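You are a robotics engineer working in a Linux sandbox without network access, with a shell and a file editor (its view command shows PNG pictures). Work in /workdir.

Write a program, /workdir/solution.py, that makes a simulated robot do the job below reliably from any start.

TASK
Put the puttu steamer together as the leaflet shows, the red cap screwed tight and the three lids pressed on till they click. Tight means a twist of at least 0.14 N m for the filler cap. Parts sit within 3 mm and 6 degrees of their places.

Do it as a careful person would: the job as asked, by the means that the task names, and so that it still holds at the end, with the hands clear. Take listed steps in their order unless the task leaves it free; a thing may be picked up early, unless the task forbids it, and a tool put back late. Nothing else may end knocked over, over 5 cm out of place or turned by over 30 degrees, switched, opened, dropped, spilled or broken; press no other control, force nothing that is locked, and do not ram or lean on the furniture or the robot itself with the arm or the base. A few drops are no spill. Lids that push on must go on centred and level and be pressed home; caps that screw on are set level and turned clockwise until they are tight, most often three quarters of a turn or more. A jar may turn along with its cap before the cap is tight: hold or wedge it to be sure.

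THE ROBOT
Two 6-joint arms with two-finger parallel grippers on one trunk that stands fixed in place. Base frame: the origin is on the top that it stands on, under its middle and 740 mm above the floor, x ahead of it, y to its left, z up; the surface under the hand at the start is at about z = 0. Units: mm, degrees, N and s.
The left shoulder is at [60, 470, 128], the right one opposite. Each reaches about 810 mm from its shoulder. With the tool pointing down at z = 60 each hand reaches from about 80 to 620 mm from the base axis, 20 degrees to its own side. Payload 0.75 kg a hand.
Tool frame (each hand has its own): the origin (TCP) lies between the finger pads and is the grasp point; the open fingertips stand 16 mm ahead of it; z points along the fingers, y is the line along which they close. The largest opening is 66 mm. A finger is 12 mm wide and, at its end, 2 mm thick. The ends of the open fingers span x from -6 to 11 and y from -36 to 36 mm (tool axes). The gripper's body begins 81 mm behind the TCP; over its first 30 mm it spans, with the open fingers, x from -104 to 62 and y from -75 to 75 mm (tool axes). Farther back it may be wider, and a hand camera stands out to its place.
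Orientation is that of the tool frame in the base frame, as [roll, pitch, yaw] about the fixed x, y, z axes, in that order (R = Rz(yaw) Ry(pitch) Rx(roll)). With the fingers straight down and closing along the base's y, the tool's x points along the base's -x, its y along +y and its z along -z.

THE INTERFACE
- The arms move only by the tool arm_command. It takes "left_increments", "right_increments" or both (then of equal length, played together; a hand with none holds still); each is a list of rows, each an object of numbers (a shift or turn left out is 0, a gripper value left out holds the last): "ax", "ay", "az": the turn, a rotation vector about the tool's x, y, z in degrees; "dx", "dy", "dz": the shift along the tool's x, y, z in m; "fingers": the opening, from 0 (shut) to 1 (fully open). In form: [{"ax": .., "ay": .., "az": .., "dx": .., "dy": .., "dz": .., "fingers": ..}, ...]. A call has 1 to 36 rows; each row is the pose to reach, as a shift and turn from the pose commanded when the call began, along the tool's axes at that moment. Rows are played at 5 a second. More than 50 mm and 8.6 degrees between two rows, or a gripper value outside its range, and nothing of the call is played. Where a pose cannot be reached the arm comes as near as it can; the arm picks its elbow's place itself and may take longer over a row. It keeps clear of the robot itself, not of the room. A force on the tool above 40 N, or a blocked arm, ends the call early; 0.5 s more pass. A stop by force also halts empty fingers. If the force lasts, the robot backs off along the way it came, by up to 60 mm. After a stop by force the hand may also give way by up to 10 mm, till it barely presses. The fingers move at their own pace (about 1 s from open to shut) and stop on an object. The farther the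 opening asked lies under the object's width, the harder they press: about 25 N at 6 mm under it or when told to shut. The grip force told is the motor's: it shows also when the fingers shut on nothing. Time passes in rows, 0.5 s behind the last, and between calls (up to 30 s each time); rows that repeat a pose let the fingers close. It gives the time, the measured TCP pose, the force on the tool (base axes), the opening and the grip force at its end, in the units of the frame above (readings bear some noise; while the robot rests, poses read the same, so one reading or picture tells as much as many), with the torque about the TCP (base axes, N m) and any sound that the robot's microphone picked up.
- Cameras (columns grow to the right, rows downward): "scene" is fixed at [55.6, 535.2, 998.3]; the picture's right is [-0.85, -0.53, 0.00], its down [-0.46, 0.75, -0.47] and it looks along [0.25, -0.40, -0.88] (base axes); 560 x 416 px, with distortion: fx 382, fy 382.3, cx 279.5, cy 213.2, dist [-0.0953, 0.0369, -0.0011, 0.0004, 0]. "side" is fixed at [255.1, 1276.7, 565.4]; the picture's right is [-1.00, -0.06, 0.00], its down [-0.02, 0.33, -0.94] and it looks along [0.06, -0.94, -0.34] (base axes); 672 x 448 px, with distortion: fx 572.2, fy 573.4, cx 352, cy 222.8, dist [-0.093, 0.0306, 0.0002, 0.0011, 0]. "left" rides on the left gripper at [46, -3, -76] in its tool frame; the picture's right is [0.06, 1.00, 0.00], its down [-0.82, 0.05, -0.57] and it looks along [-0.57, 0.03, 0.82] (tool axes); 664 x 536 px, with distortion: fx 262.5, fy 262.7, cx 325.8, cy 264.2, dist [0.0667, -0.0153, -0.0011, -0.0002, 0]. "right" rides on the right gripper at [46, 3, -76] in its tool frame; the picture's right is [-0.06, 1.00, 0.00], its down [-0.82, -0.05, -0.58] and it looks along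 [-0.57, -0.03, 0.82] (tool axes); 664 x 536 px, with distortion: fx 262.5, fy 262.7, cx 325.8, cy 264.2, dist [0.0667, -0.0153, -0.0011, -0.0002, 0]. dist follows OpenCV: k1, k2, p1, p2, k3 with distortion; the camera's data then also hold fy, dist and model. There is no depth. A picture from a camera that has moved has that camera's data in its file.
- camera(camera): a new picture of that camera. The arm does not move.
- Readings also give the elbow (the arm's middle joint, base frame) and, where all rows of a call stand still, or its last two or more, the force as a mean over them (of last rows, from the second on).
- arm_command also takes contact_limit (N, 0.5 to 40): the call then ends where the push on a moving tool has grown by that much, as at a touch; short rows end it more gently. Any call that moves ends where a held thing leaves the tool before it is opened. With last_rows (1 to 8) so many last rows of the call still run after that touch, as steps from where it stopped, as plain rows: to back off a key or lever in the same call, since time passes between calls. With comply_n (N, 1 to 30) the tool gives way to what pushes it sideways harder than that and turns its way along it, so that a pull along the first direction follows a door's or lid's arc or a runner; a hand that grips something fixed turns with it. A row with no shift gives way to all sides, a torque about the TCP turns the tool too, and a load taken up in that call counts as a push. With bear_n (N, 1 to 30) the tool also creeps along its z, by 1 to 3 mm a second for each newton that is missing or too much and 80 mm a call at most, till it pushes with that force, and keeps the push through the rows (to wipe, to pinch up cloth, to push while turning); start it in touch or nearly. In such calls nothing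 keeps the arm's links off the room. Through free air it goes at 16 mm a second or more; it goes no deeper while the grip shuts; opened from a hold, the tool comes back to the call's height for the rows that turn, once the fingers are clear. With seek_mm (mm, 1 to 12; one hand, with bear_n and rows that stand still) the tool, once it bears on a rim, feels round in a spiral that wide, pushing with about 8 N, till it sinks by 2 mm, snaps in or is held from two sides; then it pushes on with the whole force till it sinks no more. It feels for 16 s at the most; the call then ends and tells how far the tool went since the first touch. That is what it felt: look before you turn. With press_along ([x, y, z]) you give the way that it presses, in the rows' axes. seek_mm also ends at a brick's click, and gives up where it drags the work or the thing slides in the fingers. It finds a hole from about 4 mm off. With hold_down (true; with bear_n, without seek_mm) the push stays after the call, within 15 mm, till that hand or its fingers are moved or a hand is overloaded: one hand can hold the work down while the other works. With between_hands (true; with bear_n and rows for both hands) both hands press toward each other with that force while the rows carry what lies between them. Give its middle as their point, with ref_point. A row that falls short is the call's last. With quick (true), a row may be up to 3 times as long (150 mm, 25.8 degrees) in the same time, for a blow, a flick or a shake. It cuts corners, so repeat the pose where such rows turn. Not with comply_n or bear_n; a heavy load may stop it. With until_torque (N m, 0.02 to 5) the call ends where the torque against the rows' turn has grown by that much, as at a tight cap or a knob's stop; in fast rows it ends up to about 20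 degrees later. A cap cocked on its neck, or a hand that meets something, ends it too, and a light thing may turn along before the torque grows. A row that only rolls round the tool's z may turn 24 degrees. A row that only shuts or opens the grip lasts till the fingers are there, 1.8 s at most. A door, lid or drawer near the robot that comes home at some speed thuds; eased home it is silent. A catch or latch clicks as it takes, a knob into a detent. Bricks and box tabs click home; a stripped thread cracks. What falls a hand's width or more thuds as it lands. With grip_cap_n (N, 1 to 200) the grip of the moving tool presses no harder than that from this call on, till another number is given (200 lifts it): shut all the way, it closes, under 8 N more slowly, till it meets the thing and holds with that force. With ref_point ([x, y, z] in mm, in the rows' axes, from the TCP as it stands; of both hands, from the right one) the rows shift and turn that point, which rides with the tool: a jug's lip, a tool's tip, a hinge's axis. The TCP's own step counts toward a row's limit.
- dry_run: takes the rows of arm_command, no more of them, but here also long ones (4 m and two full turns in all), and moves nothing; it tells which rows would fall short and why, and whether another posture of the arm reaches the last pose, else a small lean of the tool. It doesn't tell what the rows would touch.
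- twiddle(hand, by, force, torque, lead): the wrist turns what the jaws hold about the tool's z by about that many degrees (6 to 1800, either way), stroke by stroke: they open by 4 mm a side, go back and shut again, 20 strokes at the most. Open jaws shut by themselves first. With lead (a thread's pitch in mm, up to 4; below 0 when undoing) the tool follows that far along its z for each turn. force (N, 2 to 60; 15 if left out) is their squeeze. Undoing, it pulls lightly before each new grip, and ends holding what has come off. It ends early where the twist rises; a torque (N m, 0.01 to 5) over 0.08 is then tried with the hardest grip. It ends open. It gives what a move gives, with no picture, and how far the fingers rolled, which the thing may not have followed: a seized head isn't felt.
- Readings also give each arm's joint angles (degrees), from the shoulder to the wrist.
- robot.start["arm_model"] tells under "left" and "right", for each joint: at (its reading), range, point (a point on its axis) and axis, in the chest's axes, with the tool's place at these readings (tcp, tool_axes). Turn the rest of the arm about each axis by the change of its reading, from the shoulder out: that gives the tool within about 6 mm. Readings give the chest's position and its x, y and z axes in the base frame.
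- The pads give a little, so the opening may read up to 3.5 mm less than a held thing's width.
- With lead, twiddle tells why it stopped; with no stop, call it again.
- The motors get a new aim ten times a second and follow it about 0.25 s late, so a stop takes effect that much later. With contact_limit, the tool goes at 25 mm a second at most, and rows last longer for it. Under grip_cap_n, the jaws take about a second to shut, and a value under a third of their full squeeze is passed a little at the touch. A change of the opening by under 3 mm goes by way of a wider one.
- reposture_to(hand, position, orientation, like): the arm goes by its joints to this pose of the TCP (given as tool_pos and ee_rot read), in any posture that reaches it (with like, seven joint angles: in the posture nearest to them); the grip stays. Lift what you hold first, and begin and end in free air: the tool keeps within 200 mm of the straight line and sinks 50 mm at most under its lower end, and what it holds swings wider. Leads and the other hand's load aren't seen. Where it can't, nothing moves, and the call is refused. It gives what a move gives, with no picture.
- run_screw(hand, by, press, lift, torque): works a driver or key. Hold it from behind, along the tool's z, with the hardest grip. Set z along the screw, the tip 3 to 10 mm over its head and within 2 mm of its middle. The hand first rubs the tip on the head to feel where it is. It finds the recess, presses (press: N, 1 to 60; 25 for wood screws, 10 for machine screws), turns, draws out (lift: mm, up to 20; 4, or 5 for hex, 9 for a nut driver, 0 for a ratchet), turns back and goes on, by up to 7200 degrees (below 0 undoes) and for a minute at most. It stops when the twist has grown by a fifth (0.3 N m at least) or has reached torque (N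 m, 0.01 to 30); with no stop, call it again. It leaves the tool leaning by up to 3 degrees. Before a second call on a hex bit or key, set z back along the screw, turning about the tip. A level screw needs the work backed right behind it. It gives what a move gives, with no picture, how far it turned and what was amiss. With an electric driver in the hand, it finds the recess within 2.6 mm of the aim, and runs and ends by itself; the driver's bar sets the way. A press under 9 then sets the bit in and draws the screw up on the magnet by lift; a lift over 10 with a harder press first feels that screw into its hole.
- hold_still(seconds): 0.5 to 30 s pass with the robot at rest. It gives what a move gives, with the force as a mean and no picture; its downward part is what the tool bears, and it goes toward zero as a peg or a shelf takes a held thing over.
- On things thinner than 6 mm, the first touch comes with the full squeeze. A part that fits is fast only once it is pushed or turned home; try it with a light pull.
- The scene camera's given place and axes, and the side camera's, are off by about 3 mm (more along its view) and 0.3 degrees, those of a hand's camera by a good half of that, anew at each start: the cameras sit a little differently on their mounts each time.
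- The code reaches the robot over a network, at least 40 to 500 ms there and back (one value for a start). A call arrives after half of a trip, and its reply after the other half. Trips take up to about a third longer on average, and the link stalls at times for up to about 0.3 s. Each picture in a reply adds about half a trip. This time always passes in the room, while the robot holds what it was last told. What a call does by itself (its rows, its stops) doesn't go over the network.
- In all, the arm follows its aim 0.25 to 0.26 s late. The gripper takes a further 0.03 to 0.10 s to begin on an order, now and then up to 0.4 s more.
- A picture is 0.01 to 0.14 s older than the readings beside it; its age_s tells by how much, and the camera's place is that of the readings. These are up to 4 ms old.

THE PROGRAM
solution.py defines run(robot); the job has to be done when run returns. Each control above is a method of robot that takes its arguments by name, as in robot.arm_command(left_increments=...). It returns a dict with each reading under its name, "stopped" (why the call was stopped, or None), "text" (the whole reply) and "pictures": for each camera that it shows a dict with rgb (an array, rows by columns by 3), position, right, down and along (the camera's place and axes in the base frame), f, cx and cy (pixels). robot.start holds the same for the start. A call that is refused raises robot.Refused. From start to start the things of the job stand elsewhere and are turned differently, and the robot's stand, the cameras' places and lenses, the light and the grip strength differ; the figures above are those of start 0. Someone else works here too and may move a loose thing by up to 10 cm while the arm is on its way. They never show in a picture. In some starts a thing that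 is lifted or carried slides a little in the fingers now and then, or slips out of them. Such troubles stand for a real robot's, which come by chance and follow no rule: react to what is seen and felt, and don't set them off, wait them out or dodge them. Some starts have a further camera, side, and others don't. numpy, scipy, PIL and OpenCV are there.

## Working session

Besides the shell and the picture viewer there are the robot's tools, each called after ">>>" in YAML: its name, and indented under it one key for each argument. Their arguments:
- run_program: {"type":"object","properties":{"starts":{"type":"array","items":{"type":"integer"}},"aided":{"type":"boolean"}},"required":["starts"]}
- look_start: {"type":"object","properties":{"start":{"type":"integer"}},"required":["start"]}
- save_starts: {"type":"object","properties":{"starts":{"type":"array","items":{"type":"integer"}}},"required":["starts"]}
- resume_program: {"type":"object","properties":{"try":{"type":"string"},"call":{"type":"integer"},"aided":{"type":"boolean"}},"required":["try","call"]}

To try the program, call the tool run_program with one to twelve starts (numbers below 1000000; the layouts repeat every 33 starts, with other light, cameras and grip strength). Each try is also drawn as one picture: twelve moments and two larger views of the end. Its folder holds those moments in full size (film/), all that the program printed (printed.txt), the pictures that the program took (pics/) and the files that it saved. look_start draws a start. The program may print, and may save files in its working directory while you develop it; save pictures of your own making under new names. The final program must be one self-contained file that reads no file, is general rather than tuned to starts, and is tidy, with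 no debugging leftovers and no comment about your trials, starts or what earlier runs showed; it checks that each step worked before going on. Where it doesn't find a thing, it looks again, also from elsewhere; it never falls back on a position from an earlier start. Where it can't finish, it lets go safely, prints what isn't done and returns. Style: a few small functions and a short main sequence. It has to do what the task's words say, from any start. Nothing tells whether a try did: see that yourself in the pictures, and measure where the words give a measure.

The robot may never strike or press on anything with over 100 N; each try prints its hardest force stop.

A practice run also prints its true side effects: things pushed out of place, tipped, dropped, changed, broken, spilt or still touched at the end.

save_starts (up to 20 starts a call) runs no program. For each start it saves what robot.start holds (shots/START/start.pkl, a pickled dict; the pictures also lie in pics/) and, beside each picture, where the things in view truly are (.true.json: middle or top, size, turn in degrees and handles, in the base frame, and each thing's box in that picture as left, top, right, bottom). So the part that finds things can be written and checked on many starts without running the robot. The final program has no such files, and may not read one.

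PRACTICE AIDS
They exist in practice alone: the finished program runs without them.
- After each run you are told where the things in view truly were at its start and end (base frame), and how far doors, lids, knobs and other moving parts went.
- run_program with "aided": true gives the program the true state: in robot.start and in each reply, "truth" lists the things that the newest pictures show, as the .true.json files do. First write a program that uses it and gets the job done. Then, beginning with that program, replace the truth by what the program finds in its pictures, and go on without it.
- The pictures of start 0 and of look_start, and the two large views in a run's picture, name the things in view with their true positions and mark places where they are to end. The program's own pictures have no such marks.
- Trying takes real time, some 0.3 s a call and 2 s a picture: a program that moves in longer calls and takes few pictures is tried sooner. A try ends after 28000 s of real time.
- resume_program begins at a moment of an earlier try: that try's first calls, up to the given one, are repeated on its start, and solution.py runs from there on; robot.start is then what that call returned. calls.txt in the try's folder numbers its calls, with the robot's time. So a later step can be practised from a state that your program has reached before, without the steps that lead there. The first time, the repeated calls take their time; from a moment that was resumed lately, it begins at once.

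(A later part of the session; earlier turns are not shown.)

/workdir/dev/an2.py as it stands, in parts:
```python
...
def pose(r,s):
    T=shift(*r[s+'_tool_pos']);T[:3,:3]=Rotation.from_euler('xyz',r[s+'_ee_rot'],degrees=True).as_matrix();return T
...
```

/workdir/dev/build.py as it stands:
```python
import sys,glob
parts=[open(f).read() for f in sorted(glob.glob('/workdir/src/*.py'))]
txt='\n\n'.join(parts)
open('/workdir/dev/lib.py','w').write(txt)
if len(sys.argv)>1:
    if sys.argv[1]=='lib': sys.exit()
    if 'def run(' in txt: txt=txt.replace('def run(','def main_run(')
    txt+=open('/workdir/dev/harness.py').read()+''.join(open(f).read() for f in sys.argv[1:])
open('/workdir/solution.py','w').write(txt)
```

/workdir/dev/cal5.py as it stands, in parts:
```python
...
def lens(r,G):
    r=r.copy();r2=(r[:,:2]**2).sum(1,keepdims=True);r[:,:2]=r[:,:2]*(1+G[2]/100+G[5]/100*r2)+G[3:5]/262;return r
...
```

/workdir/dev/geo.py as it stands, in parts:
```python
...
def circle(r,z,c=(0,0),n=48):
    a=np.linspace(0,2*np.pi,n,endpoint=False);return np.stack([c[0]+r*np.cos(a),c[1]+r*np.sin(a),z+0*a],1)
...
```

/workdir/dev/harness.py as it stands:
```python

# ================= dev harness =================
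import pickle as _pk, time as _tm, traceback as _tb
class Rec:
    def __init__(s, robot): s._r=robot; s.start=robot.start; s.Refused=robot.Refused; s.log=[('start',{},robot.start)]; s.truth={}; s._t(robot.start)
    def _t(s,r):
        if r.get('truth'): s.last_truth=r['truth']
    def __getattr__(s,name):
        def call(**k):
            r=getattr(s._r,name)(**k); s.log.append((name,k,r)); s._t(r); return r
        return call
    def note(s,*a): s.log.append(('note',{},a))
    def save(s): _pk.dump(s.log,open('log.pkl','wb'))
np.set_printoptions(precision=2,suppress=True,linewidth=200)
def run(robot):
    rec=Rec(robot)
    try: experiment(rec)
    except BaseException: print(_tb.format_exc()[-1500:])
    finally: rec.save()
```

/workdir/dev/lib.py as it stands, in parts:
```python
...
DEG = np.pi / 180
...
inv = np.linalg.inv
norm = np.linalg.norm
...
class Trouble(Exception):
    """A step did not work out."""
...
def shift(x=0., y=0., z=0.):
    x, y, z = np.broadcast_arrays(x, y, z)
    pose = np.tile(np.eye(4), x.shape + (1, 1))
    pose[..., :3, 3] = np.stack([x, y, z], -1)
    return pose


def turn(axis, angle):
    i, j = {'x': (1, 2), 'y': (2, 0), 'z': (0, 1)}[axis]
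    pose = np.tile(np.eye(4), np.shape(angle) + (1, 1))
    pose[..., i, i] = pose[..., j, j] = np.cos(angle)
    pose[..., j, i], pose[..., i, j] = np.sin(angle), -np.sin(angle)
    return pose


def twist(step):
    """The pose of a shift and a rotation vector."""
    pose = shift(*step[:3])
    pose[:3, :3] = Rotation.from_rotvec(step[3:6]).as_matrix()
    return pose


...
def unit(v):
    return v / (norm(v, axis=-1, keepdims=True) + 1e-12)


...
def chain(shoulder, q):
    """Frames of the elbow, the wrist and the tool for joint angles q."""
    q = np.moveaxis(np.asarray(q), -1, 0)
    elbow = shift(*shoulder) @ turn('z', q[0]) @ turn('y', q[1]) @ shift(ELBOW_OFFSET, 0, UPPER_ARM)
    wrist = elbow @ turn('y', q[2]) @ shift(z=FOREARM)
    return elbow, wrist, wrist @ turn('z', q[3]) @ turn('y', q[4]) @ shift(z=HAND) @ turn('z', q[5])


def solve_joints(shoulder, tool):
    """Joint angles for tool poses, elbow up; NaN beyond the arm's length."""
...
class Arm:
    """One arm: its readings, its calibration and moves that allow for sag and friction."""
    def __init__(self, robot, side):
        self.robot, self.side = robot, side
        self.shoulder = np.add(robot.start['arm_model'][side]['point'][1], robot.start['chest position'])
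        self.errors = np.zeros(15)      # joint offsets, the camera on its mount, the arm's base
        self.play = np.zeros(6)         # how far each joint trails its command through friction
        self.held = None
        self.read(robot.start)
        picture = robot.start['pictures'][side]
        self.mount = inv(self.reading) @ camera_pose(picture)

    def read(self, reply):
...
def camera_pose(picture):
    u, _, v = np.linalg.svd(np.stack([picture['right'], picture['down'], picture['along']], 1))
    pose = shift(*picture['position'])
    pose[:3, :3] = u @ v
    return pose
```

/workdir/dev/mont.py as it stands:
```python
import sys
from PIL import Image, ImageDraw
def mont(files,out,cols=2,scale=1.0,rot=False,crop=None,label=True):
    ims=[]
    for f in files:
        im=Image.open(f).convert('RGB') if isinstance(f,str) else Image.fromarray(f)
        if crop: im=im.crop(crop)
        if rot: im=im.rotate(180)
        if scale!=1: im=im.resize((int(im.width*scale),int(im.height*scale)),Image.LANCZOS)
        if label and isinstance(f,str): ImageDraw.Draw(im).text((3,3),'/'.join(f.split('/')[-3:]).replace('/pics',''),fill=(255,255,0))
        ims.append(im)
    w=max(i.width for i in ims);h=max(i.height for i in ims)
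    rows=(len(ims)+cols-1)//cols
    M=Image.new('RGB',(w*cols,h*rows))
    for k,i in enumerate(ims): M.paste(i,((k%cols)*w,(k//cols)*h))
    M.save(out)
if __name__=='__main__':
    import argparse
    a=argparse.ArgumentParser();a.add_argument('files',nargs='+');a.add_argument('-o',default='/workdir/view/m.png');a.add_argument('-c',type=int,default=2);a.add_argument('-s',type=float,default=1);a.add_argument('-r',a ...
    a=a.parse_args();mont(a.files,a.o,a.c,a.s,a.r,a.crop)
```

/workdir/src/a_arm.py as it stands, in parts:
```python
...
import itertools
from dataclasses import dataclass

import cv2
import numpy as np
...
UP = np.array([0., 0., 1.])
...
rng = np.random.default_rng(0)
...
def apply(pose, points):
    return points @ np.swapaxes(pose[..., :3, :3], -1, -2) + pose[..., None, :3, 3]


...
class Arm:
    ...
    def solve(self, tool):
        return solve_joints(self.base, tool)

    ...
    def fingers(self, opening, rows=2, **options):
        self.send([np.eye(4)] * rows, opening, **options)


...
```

View /workdir/view/a.png

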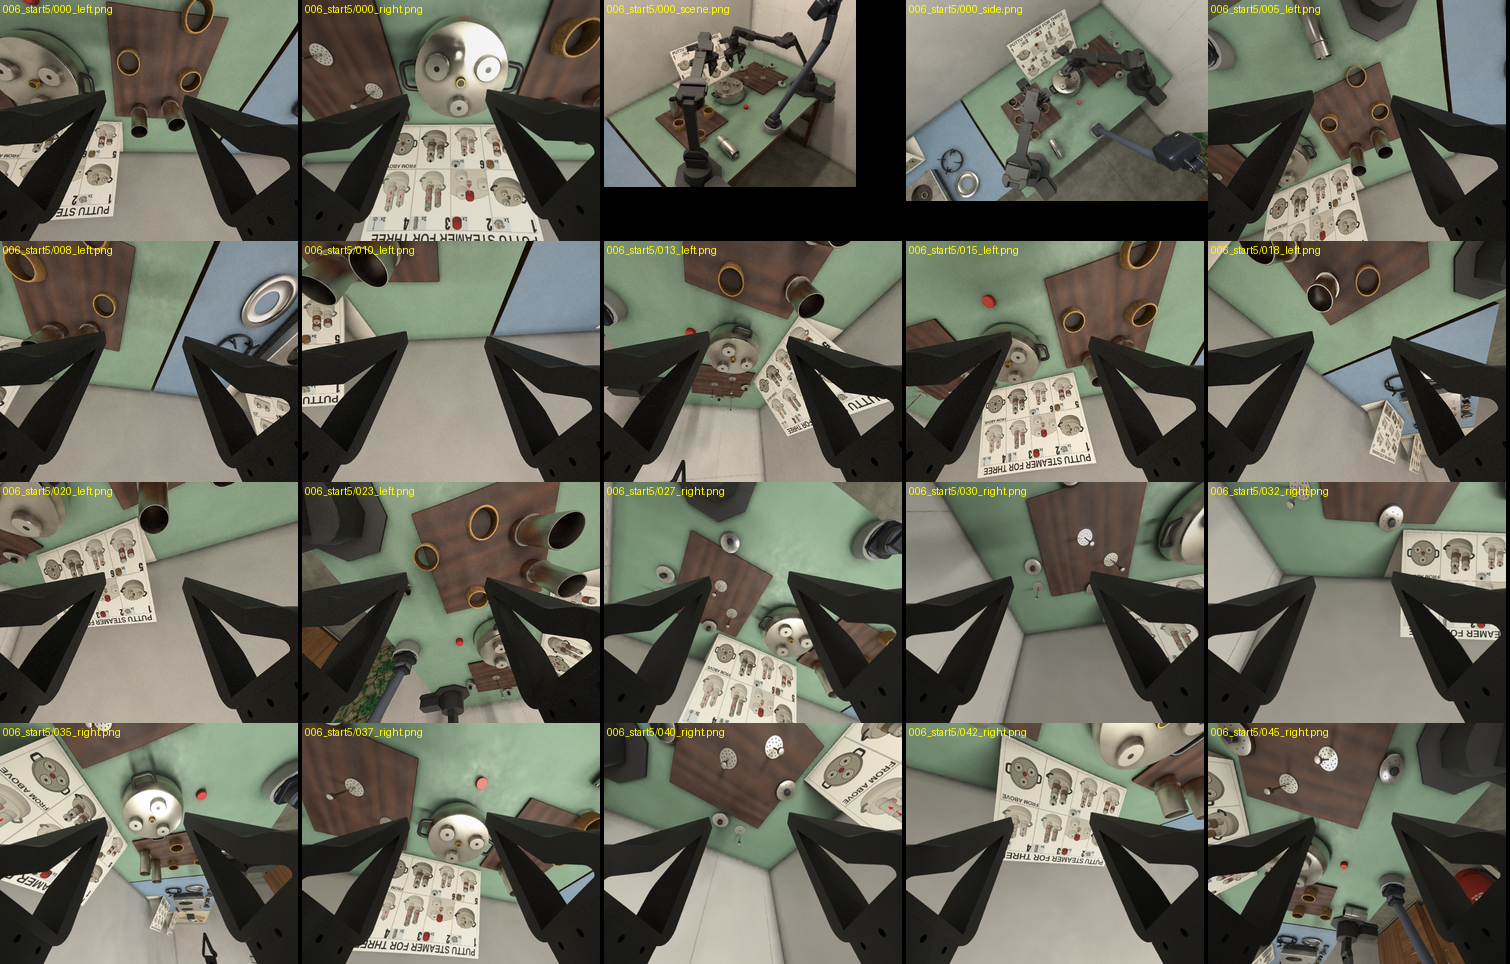

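```bash
cd /workdir; cat > src/b_sight.py <<'EOF'
# ---------------------------------------------------------------- pictures

class View:
    """A picture of a hand's camera, without its lens distortion."""

    def __init__(self, arm, picture):
        self.arm, self.opening = arm, arm.opening
        self.motors = solve_joints(arm.shoulder, camera_pose(picture) @ inv(arm.mount))
        self.lens = np.array([[picture['f'], 0, picture['cx']], [0, picture['fy'], picture['cy']], [0, 0, 1]])
        size = picture['rgb'].shape[1::-1]
        maps = cv2.initUndistortRectifyMap(self.lens, np.array(picture['dist']), None, self.lens, size, cv2.CV_32F)
        self.rgb = cv2.remap(picture['rgb'], *maps, cv2.INTER_CUBIC, borderMode=cv2.BORDER_REPLICATE)
        self.free = (maps[0] > 2) & (maps[0] < size[0] - 3) & (maps[1] > 2) & (maps[1] < size[1] - 3)
        self.place()

    def place(self):
        """Works out the camera's pose with the arm's present calibration."""
        self.tool = chain(self.arm.base, self.motors + self.arm.errors[:6])[2]
        self.pose = self.tool @ self.arm.mount @ twist(self.arm.errors[6:12])

    def project(self, points):
        seen = (points - self.pose[:3, 3]) @ self.pose[:3, :3] @ self.lens.T
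        return seen[..., :2] / np.maximum(seen[..., 2:], 1e-3)

    def rays(self, pixels):
        return np.c_[pixels, np.ones(len(pixels))] @ inv(self.lens).T @ self.pose[:3, :3].T

    def tints(self):
        """Redness and blueness as against the table's, and brightness."""
        smooth = cv2.GaussianBlur(self.rgb.astype(np.float32), (0, 0), 1) + 2
        red, blue = np.log(smooth[..., 0] / smooth[..., 1]), np.log(smooth[..., 2] / smooth[..., 1])
        table = (red < -.06) & (blue < -.05) & (smooth[..., 1] > 50)
        if table.mean() > .05:
            self.arm.table_tints.append((np.median(red[table]), np.median(blue[table])))
        usual = np.median(self.arm.table_tints or [(-.17, -.16)], 0)
        return red - usual[0], blue - usual[1], smooth.max(-1)

    def ground(self):
        """Masks of the green table and of the brown boards."""
        red, blue, bright = self.tints()
        green = (np.hypot(red, blue) < .09) & (bright > 45)
        brown = (red > .24) & (red < .62) & (blue > -.12) & (blue < .15) & (bright > 25)
        return [cv2.morphologyEx(np.uint8(mask & self.free), cv2.MORPH_OPEN, np.ones((5, 5))) for mask in (green, brown)]


def sample(image, pixels, fill=0):
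    """An image's values at pixels, in the shape in which these come."""
    flat = np.float32(pixels).reshape(-1, 2)
    flat = np.r_[flat, np.zeros((-len(flat) % 1000, 2), np.float32)].reshape(-1, 1000, 2)
    values = cv2.remap(np.float32(image), np.clip(flat, -9, 9999), None, cv2.INTER_LINEAR, borderValue=(fill,) * 3)
    return values.reshape((-1,) + image.shape[2:])[:pixels.size // 2].reshape(pixels.shape[:-1] + image.shape[2:])


# ---------------------------------------------------------------- calibration on the two boards

GRID_STEP = 3.
GRID = np.stack(np.meshgrid(np.arange(-120, 800, GRID_STEP), np.arange(-800, 800, GRID_STEP), 0., indexing='ij'), -1)[:, :, 0]
BOARD_HALF, BOARD_TOP = 150., 12.
ERROR_SPREAD = np.r_[np.array([.8, .8, .8, 2, 2, 2]) * DEG, [2] * 3, [.2 * DEG] * 3, [2, 2, 1]]


def board_outline(view):
    """Pixels where a board meets the table."""
    green, brown = view.ground()
    rgb = np.float32(view.rgb)
    balance = np.exp(-np.median(view.arm.table_tints or [(-.17, -.16)], 0)[0] - .17)
    greenness = cv2.GaussianBlur(rgb[..., 1] - rgb[..., 0] * balance, (0, 0), 1.3)
    slope = np.stack(np.gradient(greenness)[::-1], -1)
    steep = norm(slope, axis=-1)
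    near = cv2.dilate(green, np.ones((11, 11))) & cv2.dilate(brown, np.ones((11, 11)))
    pixels = np.argwhere(near & (steep > 2.5))[:, ::-1]
    if not len(pixels):
        return np.zeros((0, 2))
    across = unit(sample(slope, pixels))
    profile = sample(steep, pixels + np.arange(-3, 4)[:, None, None] * across)
    good = (profile.argmax(0) == 3) & (sample(green, pixels + 7 * across) > .5) & (sample(brown, pixels - 7 * across) > .5)
    before, peak, after = profile[2:5, good]
    return (pixels[good] + across[good] * (.5 * (before - after) / (before - 2 * peak + after))[:, None])[::5]


def off_outline(view, pixels, boards):
    """How many pixels each point lies outside the nearest board's outline."""
    rays, misses = view.rays(pixels), []
    for x, y, yaw, stretch in boards:
        frame = shift(x, y) @ turn('z', yaw)
        eye, ray = (inv(frame) @ view.pose)[:3, 3], rays @ frame[:3, :3]
        edges = []
        for height, inset in ((.3, 2.3), (BOARD_TOP - .3, .3)):
            drop = eye[2] - height
            depth = drop / np.maximum(-ray[:, 2:], 1e-3)
            way = depth * ray[:, :2]
            outside = np.abs(eye[:2] + way) - (BOARD_HALF - inset + np.array([stretch, -stretch]))
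            outside = outside * drop / np.hypot(drop, way) / depth * view.lens[0, 0]
            edges.append(outside.max(1))
        misses.append(np.min(edges, 0))
    return np.min(misses, 0)


def rough_boards(views):
    """Middle, turn and stretch of the two boards, from uncalibrated views."""
    green, brown = sum(np.array([sample(mask, view.project(GRID)) for mask in view.ground()]) for view in views)
    labels, count = ndimage.label(ndimage.binary_opening(brown > green, np.ones((7, 7))))
    boards = []
    for label in np.argsort(-np.bincount(labels.ravel())[1:])[:2] + 1:
        middle, _, angle = cv2.minAreaRect(np.float32(GRID[labels == label][:, :2]))
        boards.append([*middle, angle * DEG, 0])
    if len(boards) < 2:
        raise Trouble('the boards are not to be seen')
    return np.array(boards)


def calibrate(arms, views):
    """Fits the errors of both arms so that all views agree on the boards, and gives these."""
    outlines = [board_outline(view) for view in views]

    def misfit(values):
        for arm, errors in zip(arms, values[:30].reshape(2, 15)):
            arm.errors = errors * ERROR_SPREAD
        for view in views:
            view.place()
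        return np.concatenate([off_outline(view, pixels, values[30:].reshape(2, 4)) for view, pixels in zip(views, outlines)])

    def cost(values, scale):
        miss = misfit(values) / scale
        return np.r_[np.sign(miss) * np.sqrt(np.log1p(miss ** 2)) * .4, values[:30], values[33::4] / 5]

    values = np.r_[np.concatenate([arm.errors / ERROR_SPREAD for arm in arms]), rough_boards(views).ravel()]
    for scale in (12, 5, 2, 1):
        values = least_squares(cost, values, args=(scale,), x_scale='jac', max_nfev=12).x
    if np.median(np.abs(misfit(values))) > 1:
        raise Trouble('the views do not agree')
    return values[30:].reshape(2, 4)
EOF
python3 - <<'EOF'
import re
s=open('/workdir/src/a_arm.py').read()
s=s.replace("        self.held = None\n","        self.held, self.table_tints = None, []\n")
open('/workdir/src/a_arm.py','w').write(s)
EOF
cat > dev/off.py <<'EOF'
import pickle,sys,time
sys.path.insert(0,'/workdir/dev')
from lib import *
import lib
from mont import mont
np.set_printoptions(precision=2,suppress=True,linewidth=200)
class Fake:
    def __init__(s,start): s.start=start
def load(run):
    log=pickle.load(open('/workdir/runs/'+run+'/log.pkl','rb'))
    rb=Fake(log[0][2]);arms={s:Arm(rb,s) for s in('left','right')}
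    views=[];note=None;T={}
    for i,(n,k,r) in enumerate(log):
        if n=='note': note=r; continue
        if 'left_tool_pos' in r:
            for a in arms.values(): a.read(r)
        if n=='camera' and k['camera'] in arms:
            v=View(arms[k['camera']],r['pictures'][k['camera']]);v.note=note;v.i=i;v.truth=r.get('truth');views.append(v);note=None
        for t in r.get('truth') or []: T[(t['name'],tuple(t['centre']))]=t
    return log,list(arms.values()),views,list(T.values())
def dots(im,uv,col=(255,0,255),s=1,r=10):
    for u,v in np.reshape(uv,(-1,2)):
        if 0<=u<im.shape[1]/s and 0<=v<im.shape[0]/s: cv2.circle(im,(int(round(((u+.5)*s-.5)*16)),int(round(((v+.5)*s-.5)*16))),r,col,-1,cv2.LINE_AA,4)
EOF
cat > dev/t_cal.py <<'EOF'
from off import *
for run in sys.argv[1:]:
    log,arms,views,T=load(run)
    V=[v for v in views if v.note and v.note[0]=='survey']
    t=time.time();print(rough_boards(V).round(2).tolist());B=calibrate(arms,V)
    print(run,'%.1fs'%(time.time()-t),B/[1,1,DEG,1],[(t['centre'],t['yaw']) for t in T if 'board' in t['name']])
    print(np.array([np.median(np.abs(off_outline(v,board_outline(v),B))) for v in V]),[len(board_outline(v)) for v in V])
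    for a in arms:
        print(a.errors/np.r_[[DEG]*6,1,1,1,[DEG]*3,1,1,1])
EOF
python3 dev/build.py lib; cd dev; python3 t_cal.py 006_start2 006_start3 006_start5 006_start7 2>&1 | grep -v Warn
```

```text
[[373.67, -244.42, 1.52, 0.0], [369.0, 367.0, 1.57, 0.0]]
006_start2 4.9s [[ 377.26 -244.59   90.22   -4.95]
 [ 359.23  350.12    0.74    5.05]] [([357.0, 349.0, 6.0], -90.0), ([372.0, -245.0, 6.0], -90.0)]
[0.14 0.14 0.12 0.2  0.21 0.16 0.1  0.14 0.16 0.26 0.14 0.12 0.11 0.09 0.2  0.11] [124, 110, 73, 113, 157, 128, 59, 137, 119, 96, 70, 118, 173, 112, 61, 150]
[ 1.44 -0.13 -0.16 -3.51 -0.17 -1.67 -0.21  1.54 -2.48  0.07 -0.02 -0.03  0.53  1.49  0.28]
[-0.04 -0.35  0.25  1.   -2.05 -2.85  0.92 -0.59 -2.96 -0.06 -0.09 -0.11 -0.53 -1.49  0.03]
[[327.0, -368.0, 0.0, 0.0], [318.0, 244.0, 0.0, 0.0]]
006_start3 6.2s [[ 319.81 -345.55   90.09   -4.82]
 [ 318.87  258.27    0.08    4.86]] [([322.0, 255.0, 6.0], -90.0), ([322.0, -345.0, 6.0], -90.0)]
[0.2  0.24 0.15 0.17 0.18 0.36 0.2  0.12 0.17 0.13 0.07 0.15 0.2  0.09 1.21 0.1 ] [117, 91, 62, 124, 145, 93, 38, 167, 132, 83, 61, 101, 134, 98, 62, 133]
[-0.89  0.41 -0.32  2.54  0.37  0.97  1.35 -0.33  2.72  0.01  0.03  0.02 -0.47  1.2   0.07]
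[-0.33 -0.29  0.25  1.11  0.56 -0.08  0.48 -0.66  2.26  0.06  0.05  0.03  0.47 -1.2   0.01]
[[354.35, -383.81, 1.54, 0.0], [357.48, 248.15, 1.53, 0.0]]
006_start5 4.8s [[ 375.76 -344.61   90.17   -4.89]
 [ 368.92  272.18   89.02   -5.01]] [([367.0, 269.0, 6.0], -91.0), ([372.0, -345.0, 6.0], -90.0)]
[0.19 0.25 0.21 0.12 0.1  0.11 0.19 0.14 0.16 0.15 0.17 0.1  0.26 0.13 0.34 0.08] [100, 80, 59, 117, 169, 100, 48, 165, 125, 115, 72, 102, 171, 117, 47, 129]
[-1.1   0.05 -0.16  3.99 -0.13 -1.24  1.57  0.7  -0.72  0.11  0.02 -0.02 -0.25 -0.03  0.15]
[ 0.45  0.14 -0.24 -0.87 -1.15 -1.05  1.31  1.37 -1.46  0.01  0.03 -0.01  0.25  0.03  0.33]
[[387.12, 240.63, 1.56, 0.0], [346.96, -368.66, 1.47, 0.0]]
006_start7 5.6s [[ 365.75  262.44   91.05   -4.98]
 [ 371.35 -350.55   89.2    -4.93]] [([372.0, 255.0, 6.0], -90.0), ([365.0, -354.0, 6.0], -92.0)]
[0.22 0.17 0.31 0.46 0.23 0.27 0.35 0.17 0.19 0.22 0.19 0.12 0.35 0.12 0.65 0.1 ] [126, 90, 62, 115, 175, 105, 53, 170, 143, 94, 68, 89, 116, 127, 37, 149]
[ 1.71  0.02 -0.07 -1.87  2.36 -4.39 -1.24  1.46 -0.99 -0.01  0.05 -0.01  1.31  1.94  0.44]
[ 1.74 -0.17  0.22 -1.91 -3.25 -0.53  0.73  0.95  1.02 -0.07  0.17  0.11 -1.31 -1.94  0.09]
```

```bash
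cd /workdir/dev; cat > t_fing.py <<'EOF'
from off import *
out=[]
for run in ('006_start2','006_start3','006_start5','006_start7'):
    log,arms,views,T=load(run)
    V=[v for v in views if v.note and v.note[0]=='survey']
    B=calibrate(arms,V)
    for a in arms:
        cam=a.mount@twist(a.errors[6:12])
        out.append(dict(run=run,side=a.side,cam=cam,K=V[0].lens,full=np.max([v.rgb for v in V if v.arm is a],0),ims=[(v.opening,v.rgb) for v in views if v.arm is a and v.note and v.note[0]=='fingers']))
pickle.dump(out,open('fing.pkl','wb'))
o=out[4]
print([x[0] for x in o['ims']])
g=lambda im:(255*(im/255.)**.5).astype(np.uint8)
mont([g(o['full'])]+[g(x[1]) for x in o['ims']],'../view/a.png',3)
EOF
python3 t_fing.py 2>&1 | grep -v Warn
```

```text
[49.9, 33.0, 16.0, 0.0, 65.9]
```

View /workdir/view/a.png

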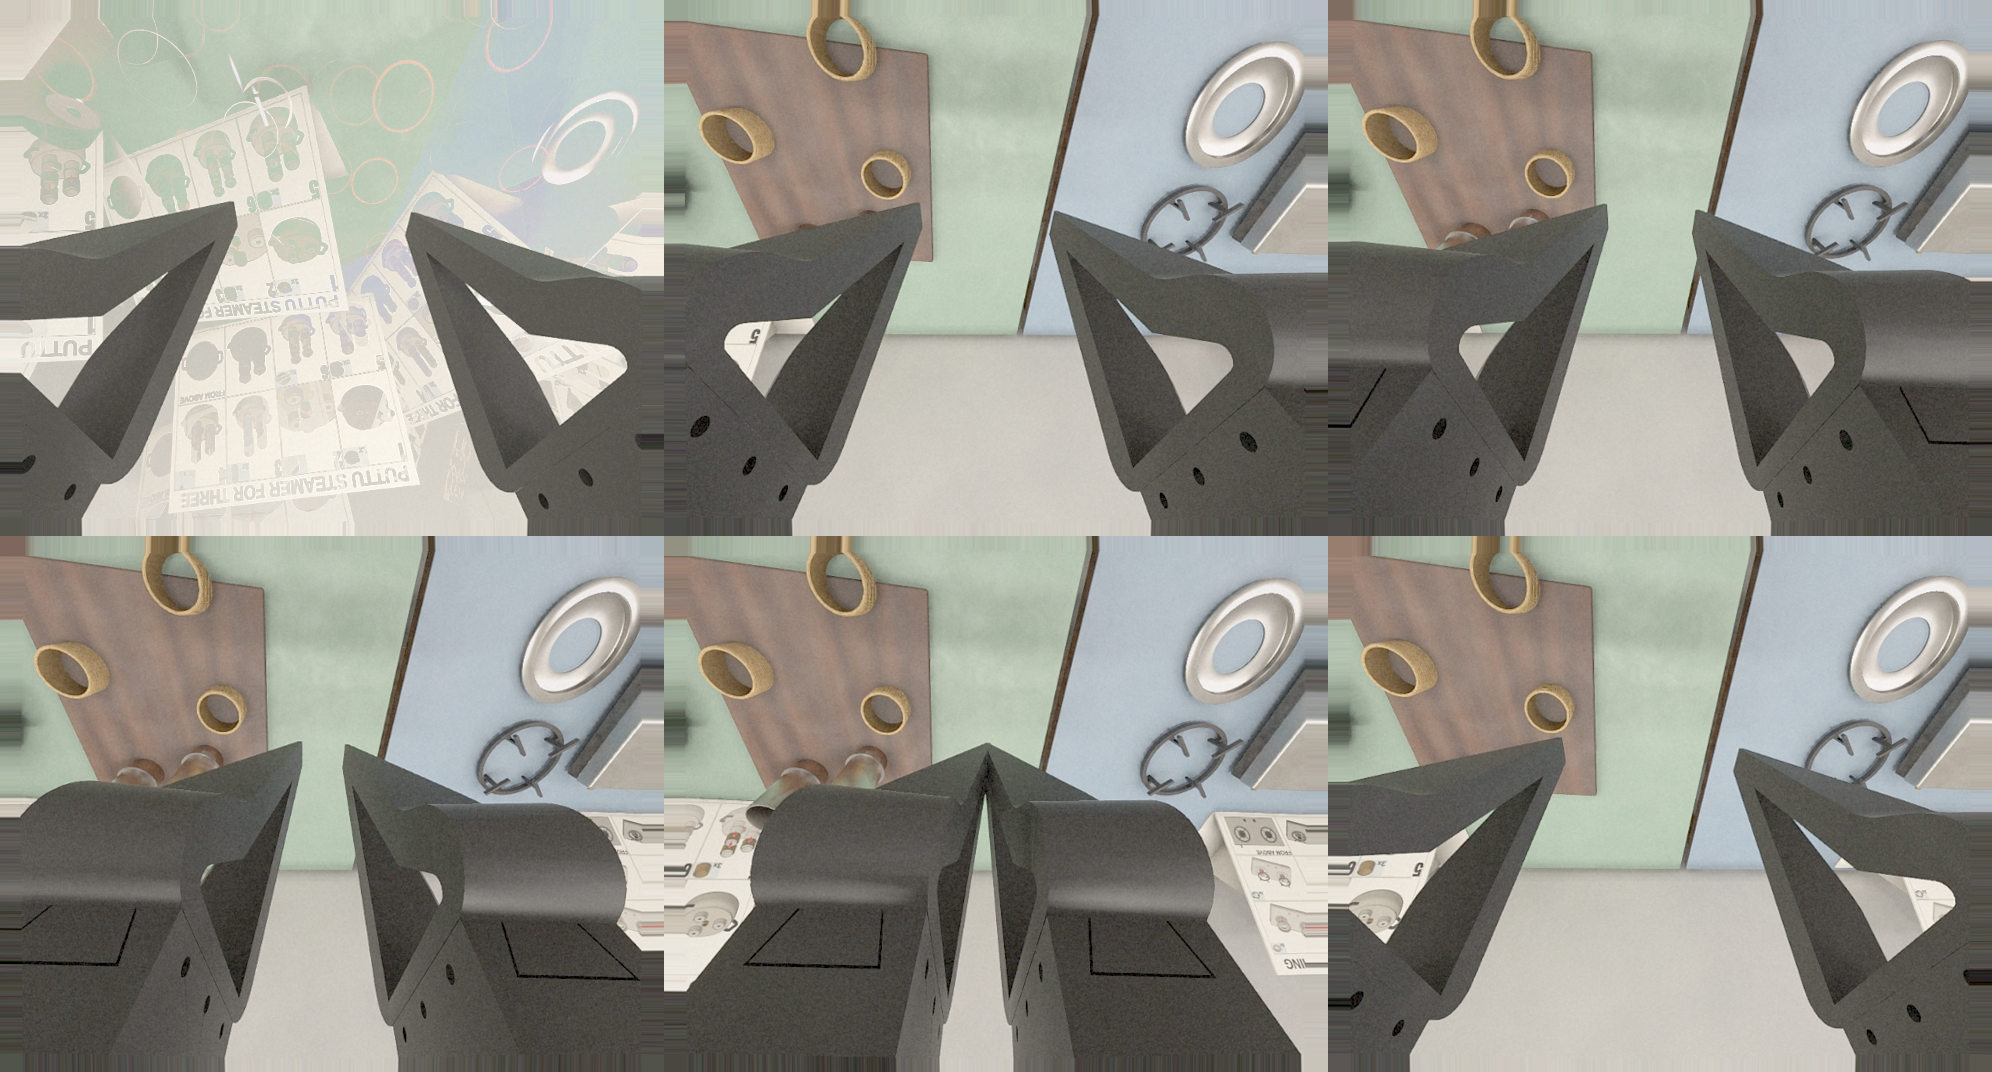

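```bash
cd /workdir/dev; cat > t_fing2.py <<'EOF'
from off import *
out=pickle.load(open('fing.pkl','rb'))
ims=[]
for o in out:
    g=cv2.GaussianBlur(o['full'].max(-1).astype(np.float32),(0,0),.5)
    res=[]
    for sg,(u0,u1) in((-1,(150,300)),(1,(350,500))):
        m=np.zeros(g.shape,bool);m[170:330,u0:u1]=g[170:330,u0:u1]<85
        lab,n=ndimage.label(m);m=lab==np.bincount(lab[lab>0]).argmax()
        v,u=np.nonzero(m);k=np.argmin(v+sg*u*.9);uv=np.array([u[k],v[k],1.])
        ray=o['cam'][:3,:3]@inv(o['K'])@uv;e=o['cam'][:3,3]
        res.append(e+ray*(16-e[2])/ray[2])
    print(o['run'],o['side'],o['cam'][:3,3],res[0],res[1],'mid y %.2f'%((res[0][1]+res[1][1])/2),'gap %.2f'%(res[1][1]-res[0][1]))
o=out[4]
def tri(pts):
    A=[];b=[]
    for op,sg,u,v in pts:
        ray=unit(o['cam'][:3,:3]@inv(o['K'])@[u,v,1.]);e=o['cam'][:3,3]-[0,sg*op/2,0]
        ray=ray*[1,sg,1];e=e*[1,sg,1]
        P=np.eye(3)-np.outer(ray,ray);A.append(P);b.append(P@e)
    return np.linalg.lstsq(np.vstack(A),np.hstack(b),rcond=None)[0]
print('tip near',tri([(66,-1,234,202),(16,-1,301,206),(66,1,410,212),(16,1,345,208)]))
print('tip far',tri([(66,-1,237,226),(16,-1,302,229),(66,1,406,235),(16,1,343,231)]))
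print('far root',tri([(66,-1,138,460),(16,-1,249,466),(66,1,481,465),(16,1,376,470)]))
print('bulge inner',tri([(16,-1,140,252),(0,-1,245,257),(16,1,480,268),(0,1,400,263)]))
print('bulge outer',tri([(0,-1,122,248),(16,-1,70,246),(0,1,510,268),(16,1,585,272)]))
EOF
python3 t_fing2.py 2>&1 | grep -v Warn
```

```text
006_start2 left [ 46.8   -3.17 -78.67] [  8.4  -32.74  16.  ] [ 8.29 33.84 16.  ] mid y 0.55 gap 66.59
006_start2 right [ 48.39   3.7  -78.43] [  6.52 -33.32  16.  ] [ 6.6  35.52 16.  ] mid y 1.10 gap 68.83
006_start3 left [ 45.26  -1.2  -73.53] [  7.42 -33.77  16.  ] [ 6.95 34.12 16.  ] mid y 0.17 gap 67.89
006_start3 right [ 45.22   3.16 -74.16] [  7.14 -33.88  16.  ] [ 3.16 33.92 16.  ] mid y 0.02 gap 67.80
006_start5 left [ 46.39  -0.93 -76.99] [  7.19 -33.23  16.  ] [ 6.95 33.8  16.  ] mid y 0.29 gap 67.03
006_start5 right [ 45.96   4.43 -78.34] [  7.21 -33.37  16.  ] [ 7.2  34.29 16.  ] mid y 0.46 gap 67.66
006_start7 left [ 45.66  -3.66 -77.5 ] [  7.6  -33.78  16.  ] [ 7.81 34.23 16.  ] mid y 0.23 gap 68.01
006_start7 right [ 44.9    2.92 -76.19] [  6.64 -34.13  16.  ] [ 7.28 33.87 16.  ] mid y -0.13 gap 68.00
tip near [ 7.08  0.29 16.49]
tip far [-1.4  -0.1  13.92]
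far root [-25.38   6.28 -54.4 ]
bulge inner [ 33.59   6.72 -58.16]
bulge outer [ 29.38  22.32 -51.62]
```

```bash
cd /workdir
python3 - <<'EOF'
import json,glob,collections
S=collections.defaultdict(set)
for f in glob.glob('shots/*/pics/*.true.json'):
    d=json.load(open(f)); d=d if isinstance(d,list) else d.get('things',d)
    for t in d: S[t['name']].add(tuple(t['size']))
for k,v in S.items(): print(k,list(v)[:6],len(v))
print(json.dumps(d[:3])[:900])
EOF
```

```text
puttu steamer [(260.0, 199.0, 100.0)] 1
puttu tube [(58.0, 58.0, 125.0)] 1
stemmed sieve [(43.0, 43.0, 88.0)] 1
coir grip [(60.0, 60.0, 40.0)] 1
filler cap [(30.0, 30.0, 19.0)] 1
vented lid [(58.0, 58.0, 31.0)] 1
tube board [(290.0, 310.0, 12.0)] 1
sieve board [(290.0, 310.0, 12.0)] 1
steamer leaflet [(420.0, 193.0, 265.0)] 1
[{"name": "puttu steamer", "centre": [367.0, -94.0, 50.0], "size": [260.0, 199.0, 100.0], "yaw": -93.0, "tilt": 0, "foot_top_z": [0.0, 100.0], "box": [-21, 18, 243, 227]}, {"name": "puttu tube", "centre": [448.0, 111.0, 75.0], "size": [58.0, 58.0, 125.0], "yaw": -127.0, "tilt": 0, "foot_top_z": [12.0, 137.0], "box": [287, 218, 342, 317]}, {"name": "stemmed sieve", "centre": [488.0, -525.0, 56.0], "size": [43.0, 43.0, 88.0], "yaw": -42.0, "tilt": 0, "foot_top_z": [12.0, 100.0]}]
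```

```bash
cd /workdir; python3 - <<'EOF'
s=open('/workdir/src/b_sight.py').read()
s=s.replace('''        self.place()

    def place(self):''','''        self.place()
        self.free &= ~self.fingers()

    def place(self):''')
s=s.replace('''    def tints(self):''','''    def fingers(self):
        """Where the hand's own fingers are in the picture."""
        mask = np.zeros(self.free.shape, np.uint8)
        for side in (1, -1):
            corners = self.project(apply(self.tool, (FINGER_OUTLINE + [0, self.opening / 2, 0]) * [1, side, 1]))
            cv2.fillPoly(mask, [np.int32(corners)], 1)
        return cv2.dilate(mask, np.ones((9, 9))) > 0

    @cached_property
    def slopes(self):
        """How the colours change to the right and downward; dark regions count for more."""
        level = cv2.GaussianBlur(np.log(np.float32(self.rgb) + 30) * 100, (0, 0), .8)
        return cv2.Sobel(level, -1, 1, 0) / 8, cv2.Sobel(level, -1, 0, 1) / 8

    @cached_property
    def edge_distance(self):
        """For eight directions, the distance to the nearest edge that runs so, in quarter pixels."""
        right, down = self.slopes
        edges = cv2.Canny(np.int16(right * 10), np.int16(down * 10), 22, 45, L2gradient=True) > 0
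        facing = np.arctan2((2 * right * down).sum(-1), (right ** 2 - down ** 2).sum(-1)) * 4 / np.pi
        others = [~edges | ~self.free | (np.abs((facing - k + 4) % 8 - 4) > .85) for k in range(8)]
        return np.uint8([np.minimum(cv2.distanceTransform(np.uint8(o), cv2.DIST_L2, 3) * 4, 255) for o in others])

    def tints(self):''')
s=s.replace('''class View:''','''FINGER_OUTLINE = np.array([(-1.5, 0, 14.5), (7.2, 0, 16.5), (7.2, 2, 16.5), (28, 17, -42), (31, 23, -53), (31, 40, -60),
                           (0, 60, -75), (-30, 6, -70), (-26, 5.5, -54)])


class View:''')
open('/workdir/src/b_sight.py','w').write(s)
s=open('/workdir/src/a_arm.py').read()
s=s.replace("from dataclasses import dataclass\n","from dataclasses import dataclass\nfrom functools import cached_property\n")
open('/workdir/src/a_arm.py','w').write(s)
EOF
cat > src/c_parts.py <<'EOF'
# ---------------------------------------------------------------- the parts

@dataclass(eq=False)
class Shape:
    """A part's form as upright hollow cylinders: inner and outer radius, foot, top, x, y."""
    name: str
    solids: list

    def __post_init__(self):
        self.solids = np.array([tuple(solid) + (0, 0)[len(solid) - 4:] for solid in self.solids], float)
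        self.radius, self.height = self.solids[:, 1].max(), self.solids[:, 3].max()


@dataclass(eq=False)
class Part:
    shape: Shape
    pose: np.ndarray

    @property
    def middle(self):
        return self.pose[:3, 3] + self.pose[:3, 2] * self.shape.height / 2


NOZZLES = [(55 * np.cos(a), 55 * np.sin(a)) for a in np.array([90, 210, 330]) * DEG]
POT = Shape('pot', [(0, 99.5, 0, 66), (0, 90, 66, 80), (7, 11, 80, 93)] + [(5, 19.5, 80, 100, *at) for at in NOZZLES])
CAP = Shape('cap', [(0, 15, 0, 19)])
TUBE = Shape('tube', [(23.75, 25.25, 0, 125), (25.25, 29, 32, 35)])
SIEVE = Shape('sieve', [(0, 21.5, 0, 1.5), (0, 1.5, 1.5, 74), (0, 5.5, 74, 88)])
COIR = Shape('coir grip', [(26.25, 30, 0, 40)])
LID = Shape('lid', [(0, 29, 0, 14), (0, 8, 14, 31)])


def hidden(points, eye, part):
    """Which points the part hides from the eye."""
    frame = inv(part.pose)
    start = apply(frame, points)[:, None]
    way = apply(frame, eye[None]) - start + 1e-6
    inner, outer, foot, top = part.shape.solids[:, :4].T
    off, flat = start[..., :2] - part.shape.solids[:, 4:], (way[..., :2] ** 2).sum(-1)
    nearest = -(off * way[..., :2]).sum(-1) / flat
    enter, leave = np.clip(np.sort([(foot - start[..., 2]) / way[..., 2], (top - start[..., 2]) / way[..., 2]], 0), 0, 1)

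    def within(radius):
        half = np.sqrt(np.maximum(nearest ** 2 - ((off ** 2).sum(-1) - radius ** 2) / flat, 0))
        return np.maximum(np.minimum(nearest + half, leave) - np.maximum(nearest - half, enter), 0)

    return (within(outer) - within(inner)).sum(1) * norm(way[:, 0], axis=1) > .2


def outline(part, view, others=(), spacing=3.):
    """Points on those edges of a part that a view shows, and the directions across them in it."""
    eye = view.pose[:3, 3]
    local = apply(inv(part.pose), eye[None])[0]
    points, tangents = [], []
    for inner, outer, foot, top, x, y in part.shape.solids:
        for radius, height in itertools.product((inner, outer), (foot, top)):
            angles = np.linspace(0, 2 * np.pi, int(min(2 * np.pi * radius, 18 + 3 * radius) / spacing * 2) * (radius > 2), endpoint=False)
            points.append(np.c_[x + radius * np.cos(angles), y + radius * np.sin(angles), height + 0 * angles])
            tangents.append(np.c_[-np.sin(angles), np.cos(angles), 0 * angles])
        heights = np.arange(foot + 2, top - 1, spacing)[:, None]
        away = np.hypot(local[0] - x, local[1] - y)
        for side in (1, -1) if away > outer else ():
            angle = np.arctan2(local[1] - y, local[0] - x) + side * np.arccos(outer / away)
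            points.append([x + outer * np.cos(angle), y + outer * np.sin(angle), 0] + heights * UP)
            tangents.append(UP + 0 * heights)
    points, tangents = apply(part.pose, np.concatenate(points)), np.concatenate(tangents) @ part.pose[:3, :3].T
    pixels = view.project(points)
    shown = sample(view.free, pixels) > .9
    for other in (part, *others):
        shown[shown] = ~hidden(points[shown], eye, other)
    along = unit(view.project(points[shown] + .1 * tangents[shown]) - pixels[shown])
    return points[shown], along[:, ::-1] * [1, -1]


def linearised(part, view, others, frame, spread):
    """The outline's pixels, their normals, and how they move as the part moves within its spread."""
    points, normals = outline(part, view, others)
    pixels = view.project(points)
    moves = [view.project(apply(frame @ twist(step * .01) @ inv(frame), points)) - pixels for step in np.diag(spread)]
    return pixels, normals, np.array(moves) * 100


def edge_fit(view, pixels, normals, blur):
    """From 0 to 1 for each pixel: how near it is to an edge that runs the right way."""
    height, width = view.free.shape
    facing = np.int32(np.round(np.arctan2(normals[:, 1], normals[:, 0]) * 8 / np.pi)) % 8
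    u, v = np.int32(np.clip(pixels[..., 0] + .5, 0, width - 1)), np.int32(np.clip(pixels[..., 1] + .5, 0, height - 1))
    return np.float32(1 / (1 + (np.arange(256) / 4 / blur) ** 2))[view.edge_distance[facing, v, u]]


def edge_offsets(view, pixels, normals, reach=3):
    """How far along its normal each pixel lies from the nearest clear edge; NaN where there is none."""
    steps = np.arange(-reach - 1, reach + 1.1, .5)
    places = pixels + steps[:, None, None] * normals
    right, down = (sample(slope, places) for slope in view.slopes)
    steep = norm(right * normals[:, :1] + down * normals[:, 1:], axis=-1)
    peaks = (steep[1:-1] > steep[:-2]) & (steep[1:-1] >= steep[2:]) & (steep[1:-1] > 3.5)
    best = (peaks * np.sqrt(steep[1:-1]) / (1 + (steps[1:-1, None] / 1.5) ** 2)).argmax(0) + 1
    before, peak, after = (steep[best + k, np.arange(len(pixels))] for k in (-1, 0, 1))
    found = peaks.any(0)
    return np.where(found, steps[best] + .25 * (before - after) / np.where(found, before - 2 * peak + after, 1), np.nan)


def fit(part, views, frame, spread, others=()):
    """Moves a part onto the edges that the views show; gives it and the share of its outline that is there.

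    spread tells how far it may plausibly be shifted along and turned about the axes of frame.
    """
    def moved(values):
        return Part(part.shape, frame @ twist(values * spread) @ inv(frame) @ part.pose)

    def linear(values):
        here = frame @ twist(values * spread)
        return [(view, *linearised(moved(values), view, others, here, spread)) for view in views]

    values, width = np.zeros(6), 1.
    for _ in range(2):
        seen = linear(values)
        count = sum(len(pixels) for _, pixels, _, _ in seen)
        if count < 15:
            return part, 0.
        sway = np.sqrt(sum(((moves * normals).sum(-1) ** 2).sum(1) for _, _, normals, moves in seen) / count)
        trials, spot = np.zeros((1, 6)), norm(sway) * width
        while spot > .5:
            scatter = rng.normal(size=(1200, 6)) * np.minimum(width, spot / (sway + 1e-9) / 1.5)
            trials = np.r_[trials, trials[rng.integers(len(trials), size=1200)] + scatter]
            score = sum(edge_fit(view, pixels + np.tensordot(trials, moves, 1), normals, max(1, spot / 5)).sum(1)
                        for view, pixels, normals, moves in seen) / count
            trials, spot = trials[np.argsort(.004 * ((values + trials) ** 2).sum(1) - score)[:12]], spot / 2.5
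        values, width = values + trials[0], .25
    for _ in range(4):
        seen = linear(values)
        offsets = np.concatenate([edge_offsets(view, pixels, normals) for view, pixels, normals, _ in seen if len(pixels)] or [[]])
        found = ~np.isnan(offsets)
        slopes = np.concatenate([(moves * normals).sum(-1).T for _, _, normals, moves in seen])[found]
        weighted = slopes.T / (1 + (offsets[found] / .7) ** 2)
        values = values + np.linalg.solve(weighted @ slopes + np.eye(6), weighted @ offsets[found] - values)
    return moved(values), (np.abs(offsets[found]) < 1.2).sum() / max(len(offsets), 30)
EOF
python3 dev/build.py lib; cat >> dev/off.py <<'EOF'
KIND={'puttu steamer':POT,'puttu tube':TUBE,'stemmed sieve':SIEVE,'coir grip':COIR,'filler cap':CAP,'vented lid':LID}
def frame_from_boards(B,T):
    tb=sorted([t['centre'][:2] for t in T if 'board' in t['name']],key=lambda c:c[1]);mb=B[np.argsort(B[:,1])][:,:2]
    tb=np.array(tb)
    if len(tb)!=2: return np.eye(4)
    a=np.arctan2(*(mb[1]-mb[0])[::-1])-np.arctan2(*(tb[1]-tb[0])[::-1])
    return shift(*mb.mean(0))@turn('z',a)@shift(*-tb.mean(0))
def true_parts(T,F=np.eye(4)):
    out=[]
    for t in T:
        if t['name'] in KIND:
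            s=KIND[t['name']];p=Part(s,F@shift(*t['centre'])@turn('z',t['yaw']*DEG)@shift(z=-s.height/2));p.t=t;out.append(p)
    return out
def crop(view,parts,others=(),size=300,pad=12,centre=None,raw=False):
    P=[outline(p,view,[o for o in others if o is not p])[0] for p in parts];uv=view.project(np.concatenate(P))
    if len(uv)<5: return np.zeros((size,size,3),np.uint8)
    c=(uv.min(0)+uv.max(0))/2;h=np.ptp(uv,axis=0).max()/2+pad;s=size/2/h
    M=np.array([[s,0,size/2-s*c[0]],[0,s,size/2-s*c[1]]]);im=cv2.warpAffine(view.rgb,M,(size,size),flags=cv2.INTER_CUBIC)
    im=(255*(im/255.)**.75).astype(np.uint8)
    if not raw: dots(im,uv*s+M[:,2])
    return im
EOF
cat > dev/t_fit.py <<'EOF'
from off import *
run=sys.argv[1]
log,arms,views,T=load(run)
V=[v for v in views if v.note and v.note[0]=='survey']
B=calibrate(arms,V);F=frame_from_boards(B,T)
P=true_parts(T,F);ims=[]
for p in P:
    if p.t['tilt']: continue
    oth=[o for o in P if o is not p and not o.t['tilt']]
    W=sorted([v for v in V if len(outline(p,v,oth)[0])>40],key=lambda v:norm(v.pose[:3,3]-p.middle))[:4]
    t=time.time();q,sc=fit(Part(p.shape,shift(5,-6)@p.pose),W,shift(*p.middle),np.array([6,6,1.5,.3*DEG,.3*DEG,3*DEG*(p.shape is POT)]),oth)
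    print(p.shape.name,p.middle,q.middle-p.middle,'%.2f %.2fs'%(sc,time.time()-t),len(W))
    if W: ims.append(crop(W[0],[q],oth))
v=V[0];im=v.rgb.copy();im[~v.free]//=2;im[~v.free,2]+=100;im[v.edge_distance.min(0)==0]=255;ims.append(cv2.resize(im,(300,300),interpolation=cv2.INTER_AREA))
mont(ims,'../view/a.png',5)
EOF
cd dev; python3 t_fit.py 006_start5 2>&1 | grep -v Warn
```

```text
pot [377.89 -39.18  50.  ] [ 1.21 -1.02  2.06] 0.53 0.61s 4
tube [450.77 315.05  75.  ] [ 0.14  1.88 -0.11] 0.81 0.41s 4
sieve [ 477.45 -532.87   44.  ] [ 1.19 -2.42 -0.31] 0.84 0.29s 4
coir grip [358.64 356.76  32.  ] [0.85 1.94 0.41] 0.91 0.27s 4
sieve [ 338.86 -346.31   56.  ] [ 0.4  -1.7   2.98] 0.92 0.16s 4
coir grip [322.2  178.64  32.  ] [0.32 1.36 0.23] 0.91 0.19s 4
tube [481.1  212.14  75.  ] [0.08 2.28 0.2 ] 0.78 0.12s 4
sieve [ 423.61 -266.04   56.  ] [ 0.1  -1.91  2.9 ] 0.97 0.08s 4
coir grip [220.73 329.32  32.  ] [-0.09  1.69  0.63] 0.93 0.09s 4
cap [219.86 -28.68  10.  ] [ 0.21  0.45 -1.24] 0.88 0.05s 4
lid [ 517.78 -321.74   28.  ] [ 0.6  -1.56 -0.29] 0.85 0.08s 4
lid [ 392.43 -526.14   16.  ] [ 0.28 -1.66  0.43] 0.82 0.15s 4
```

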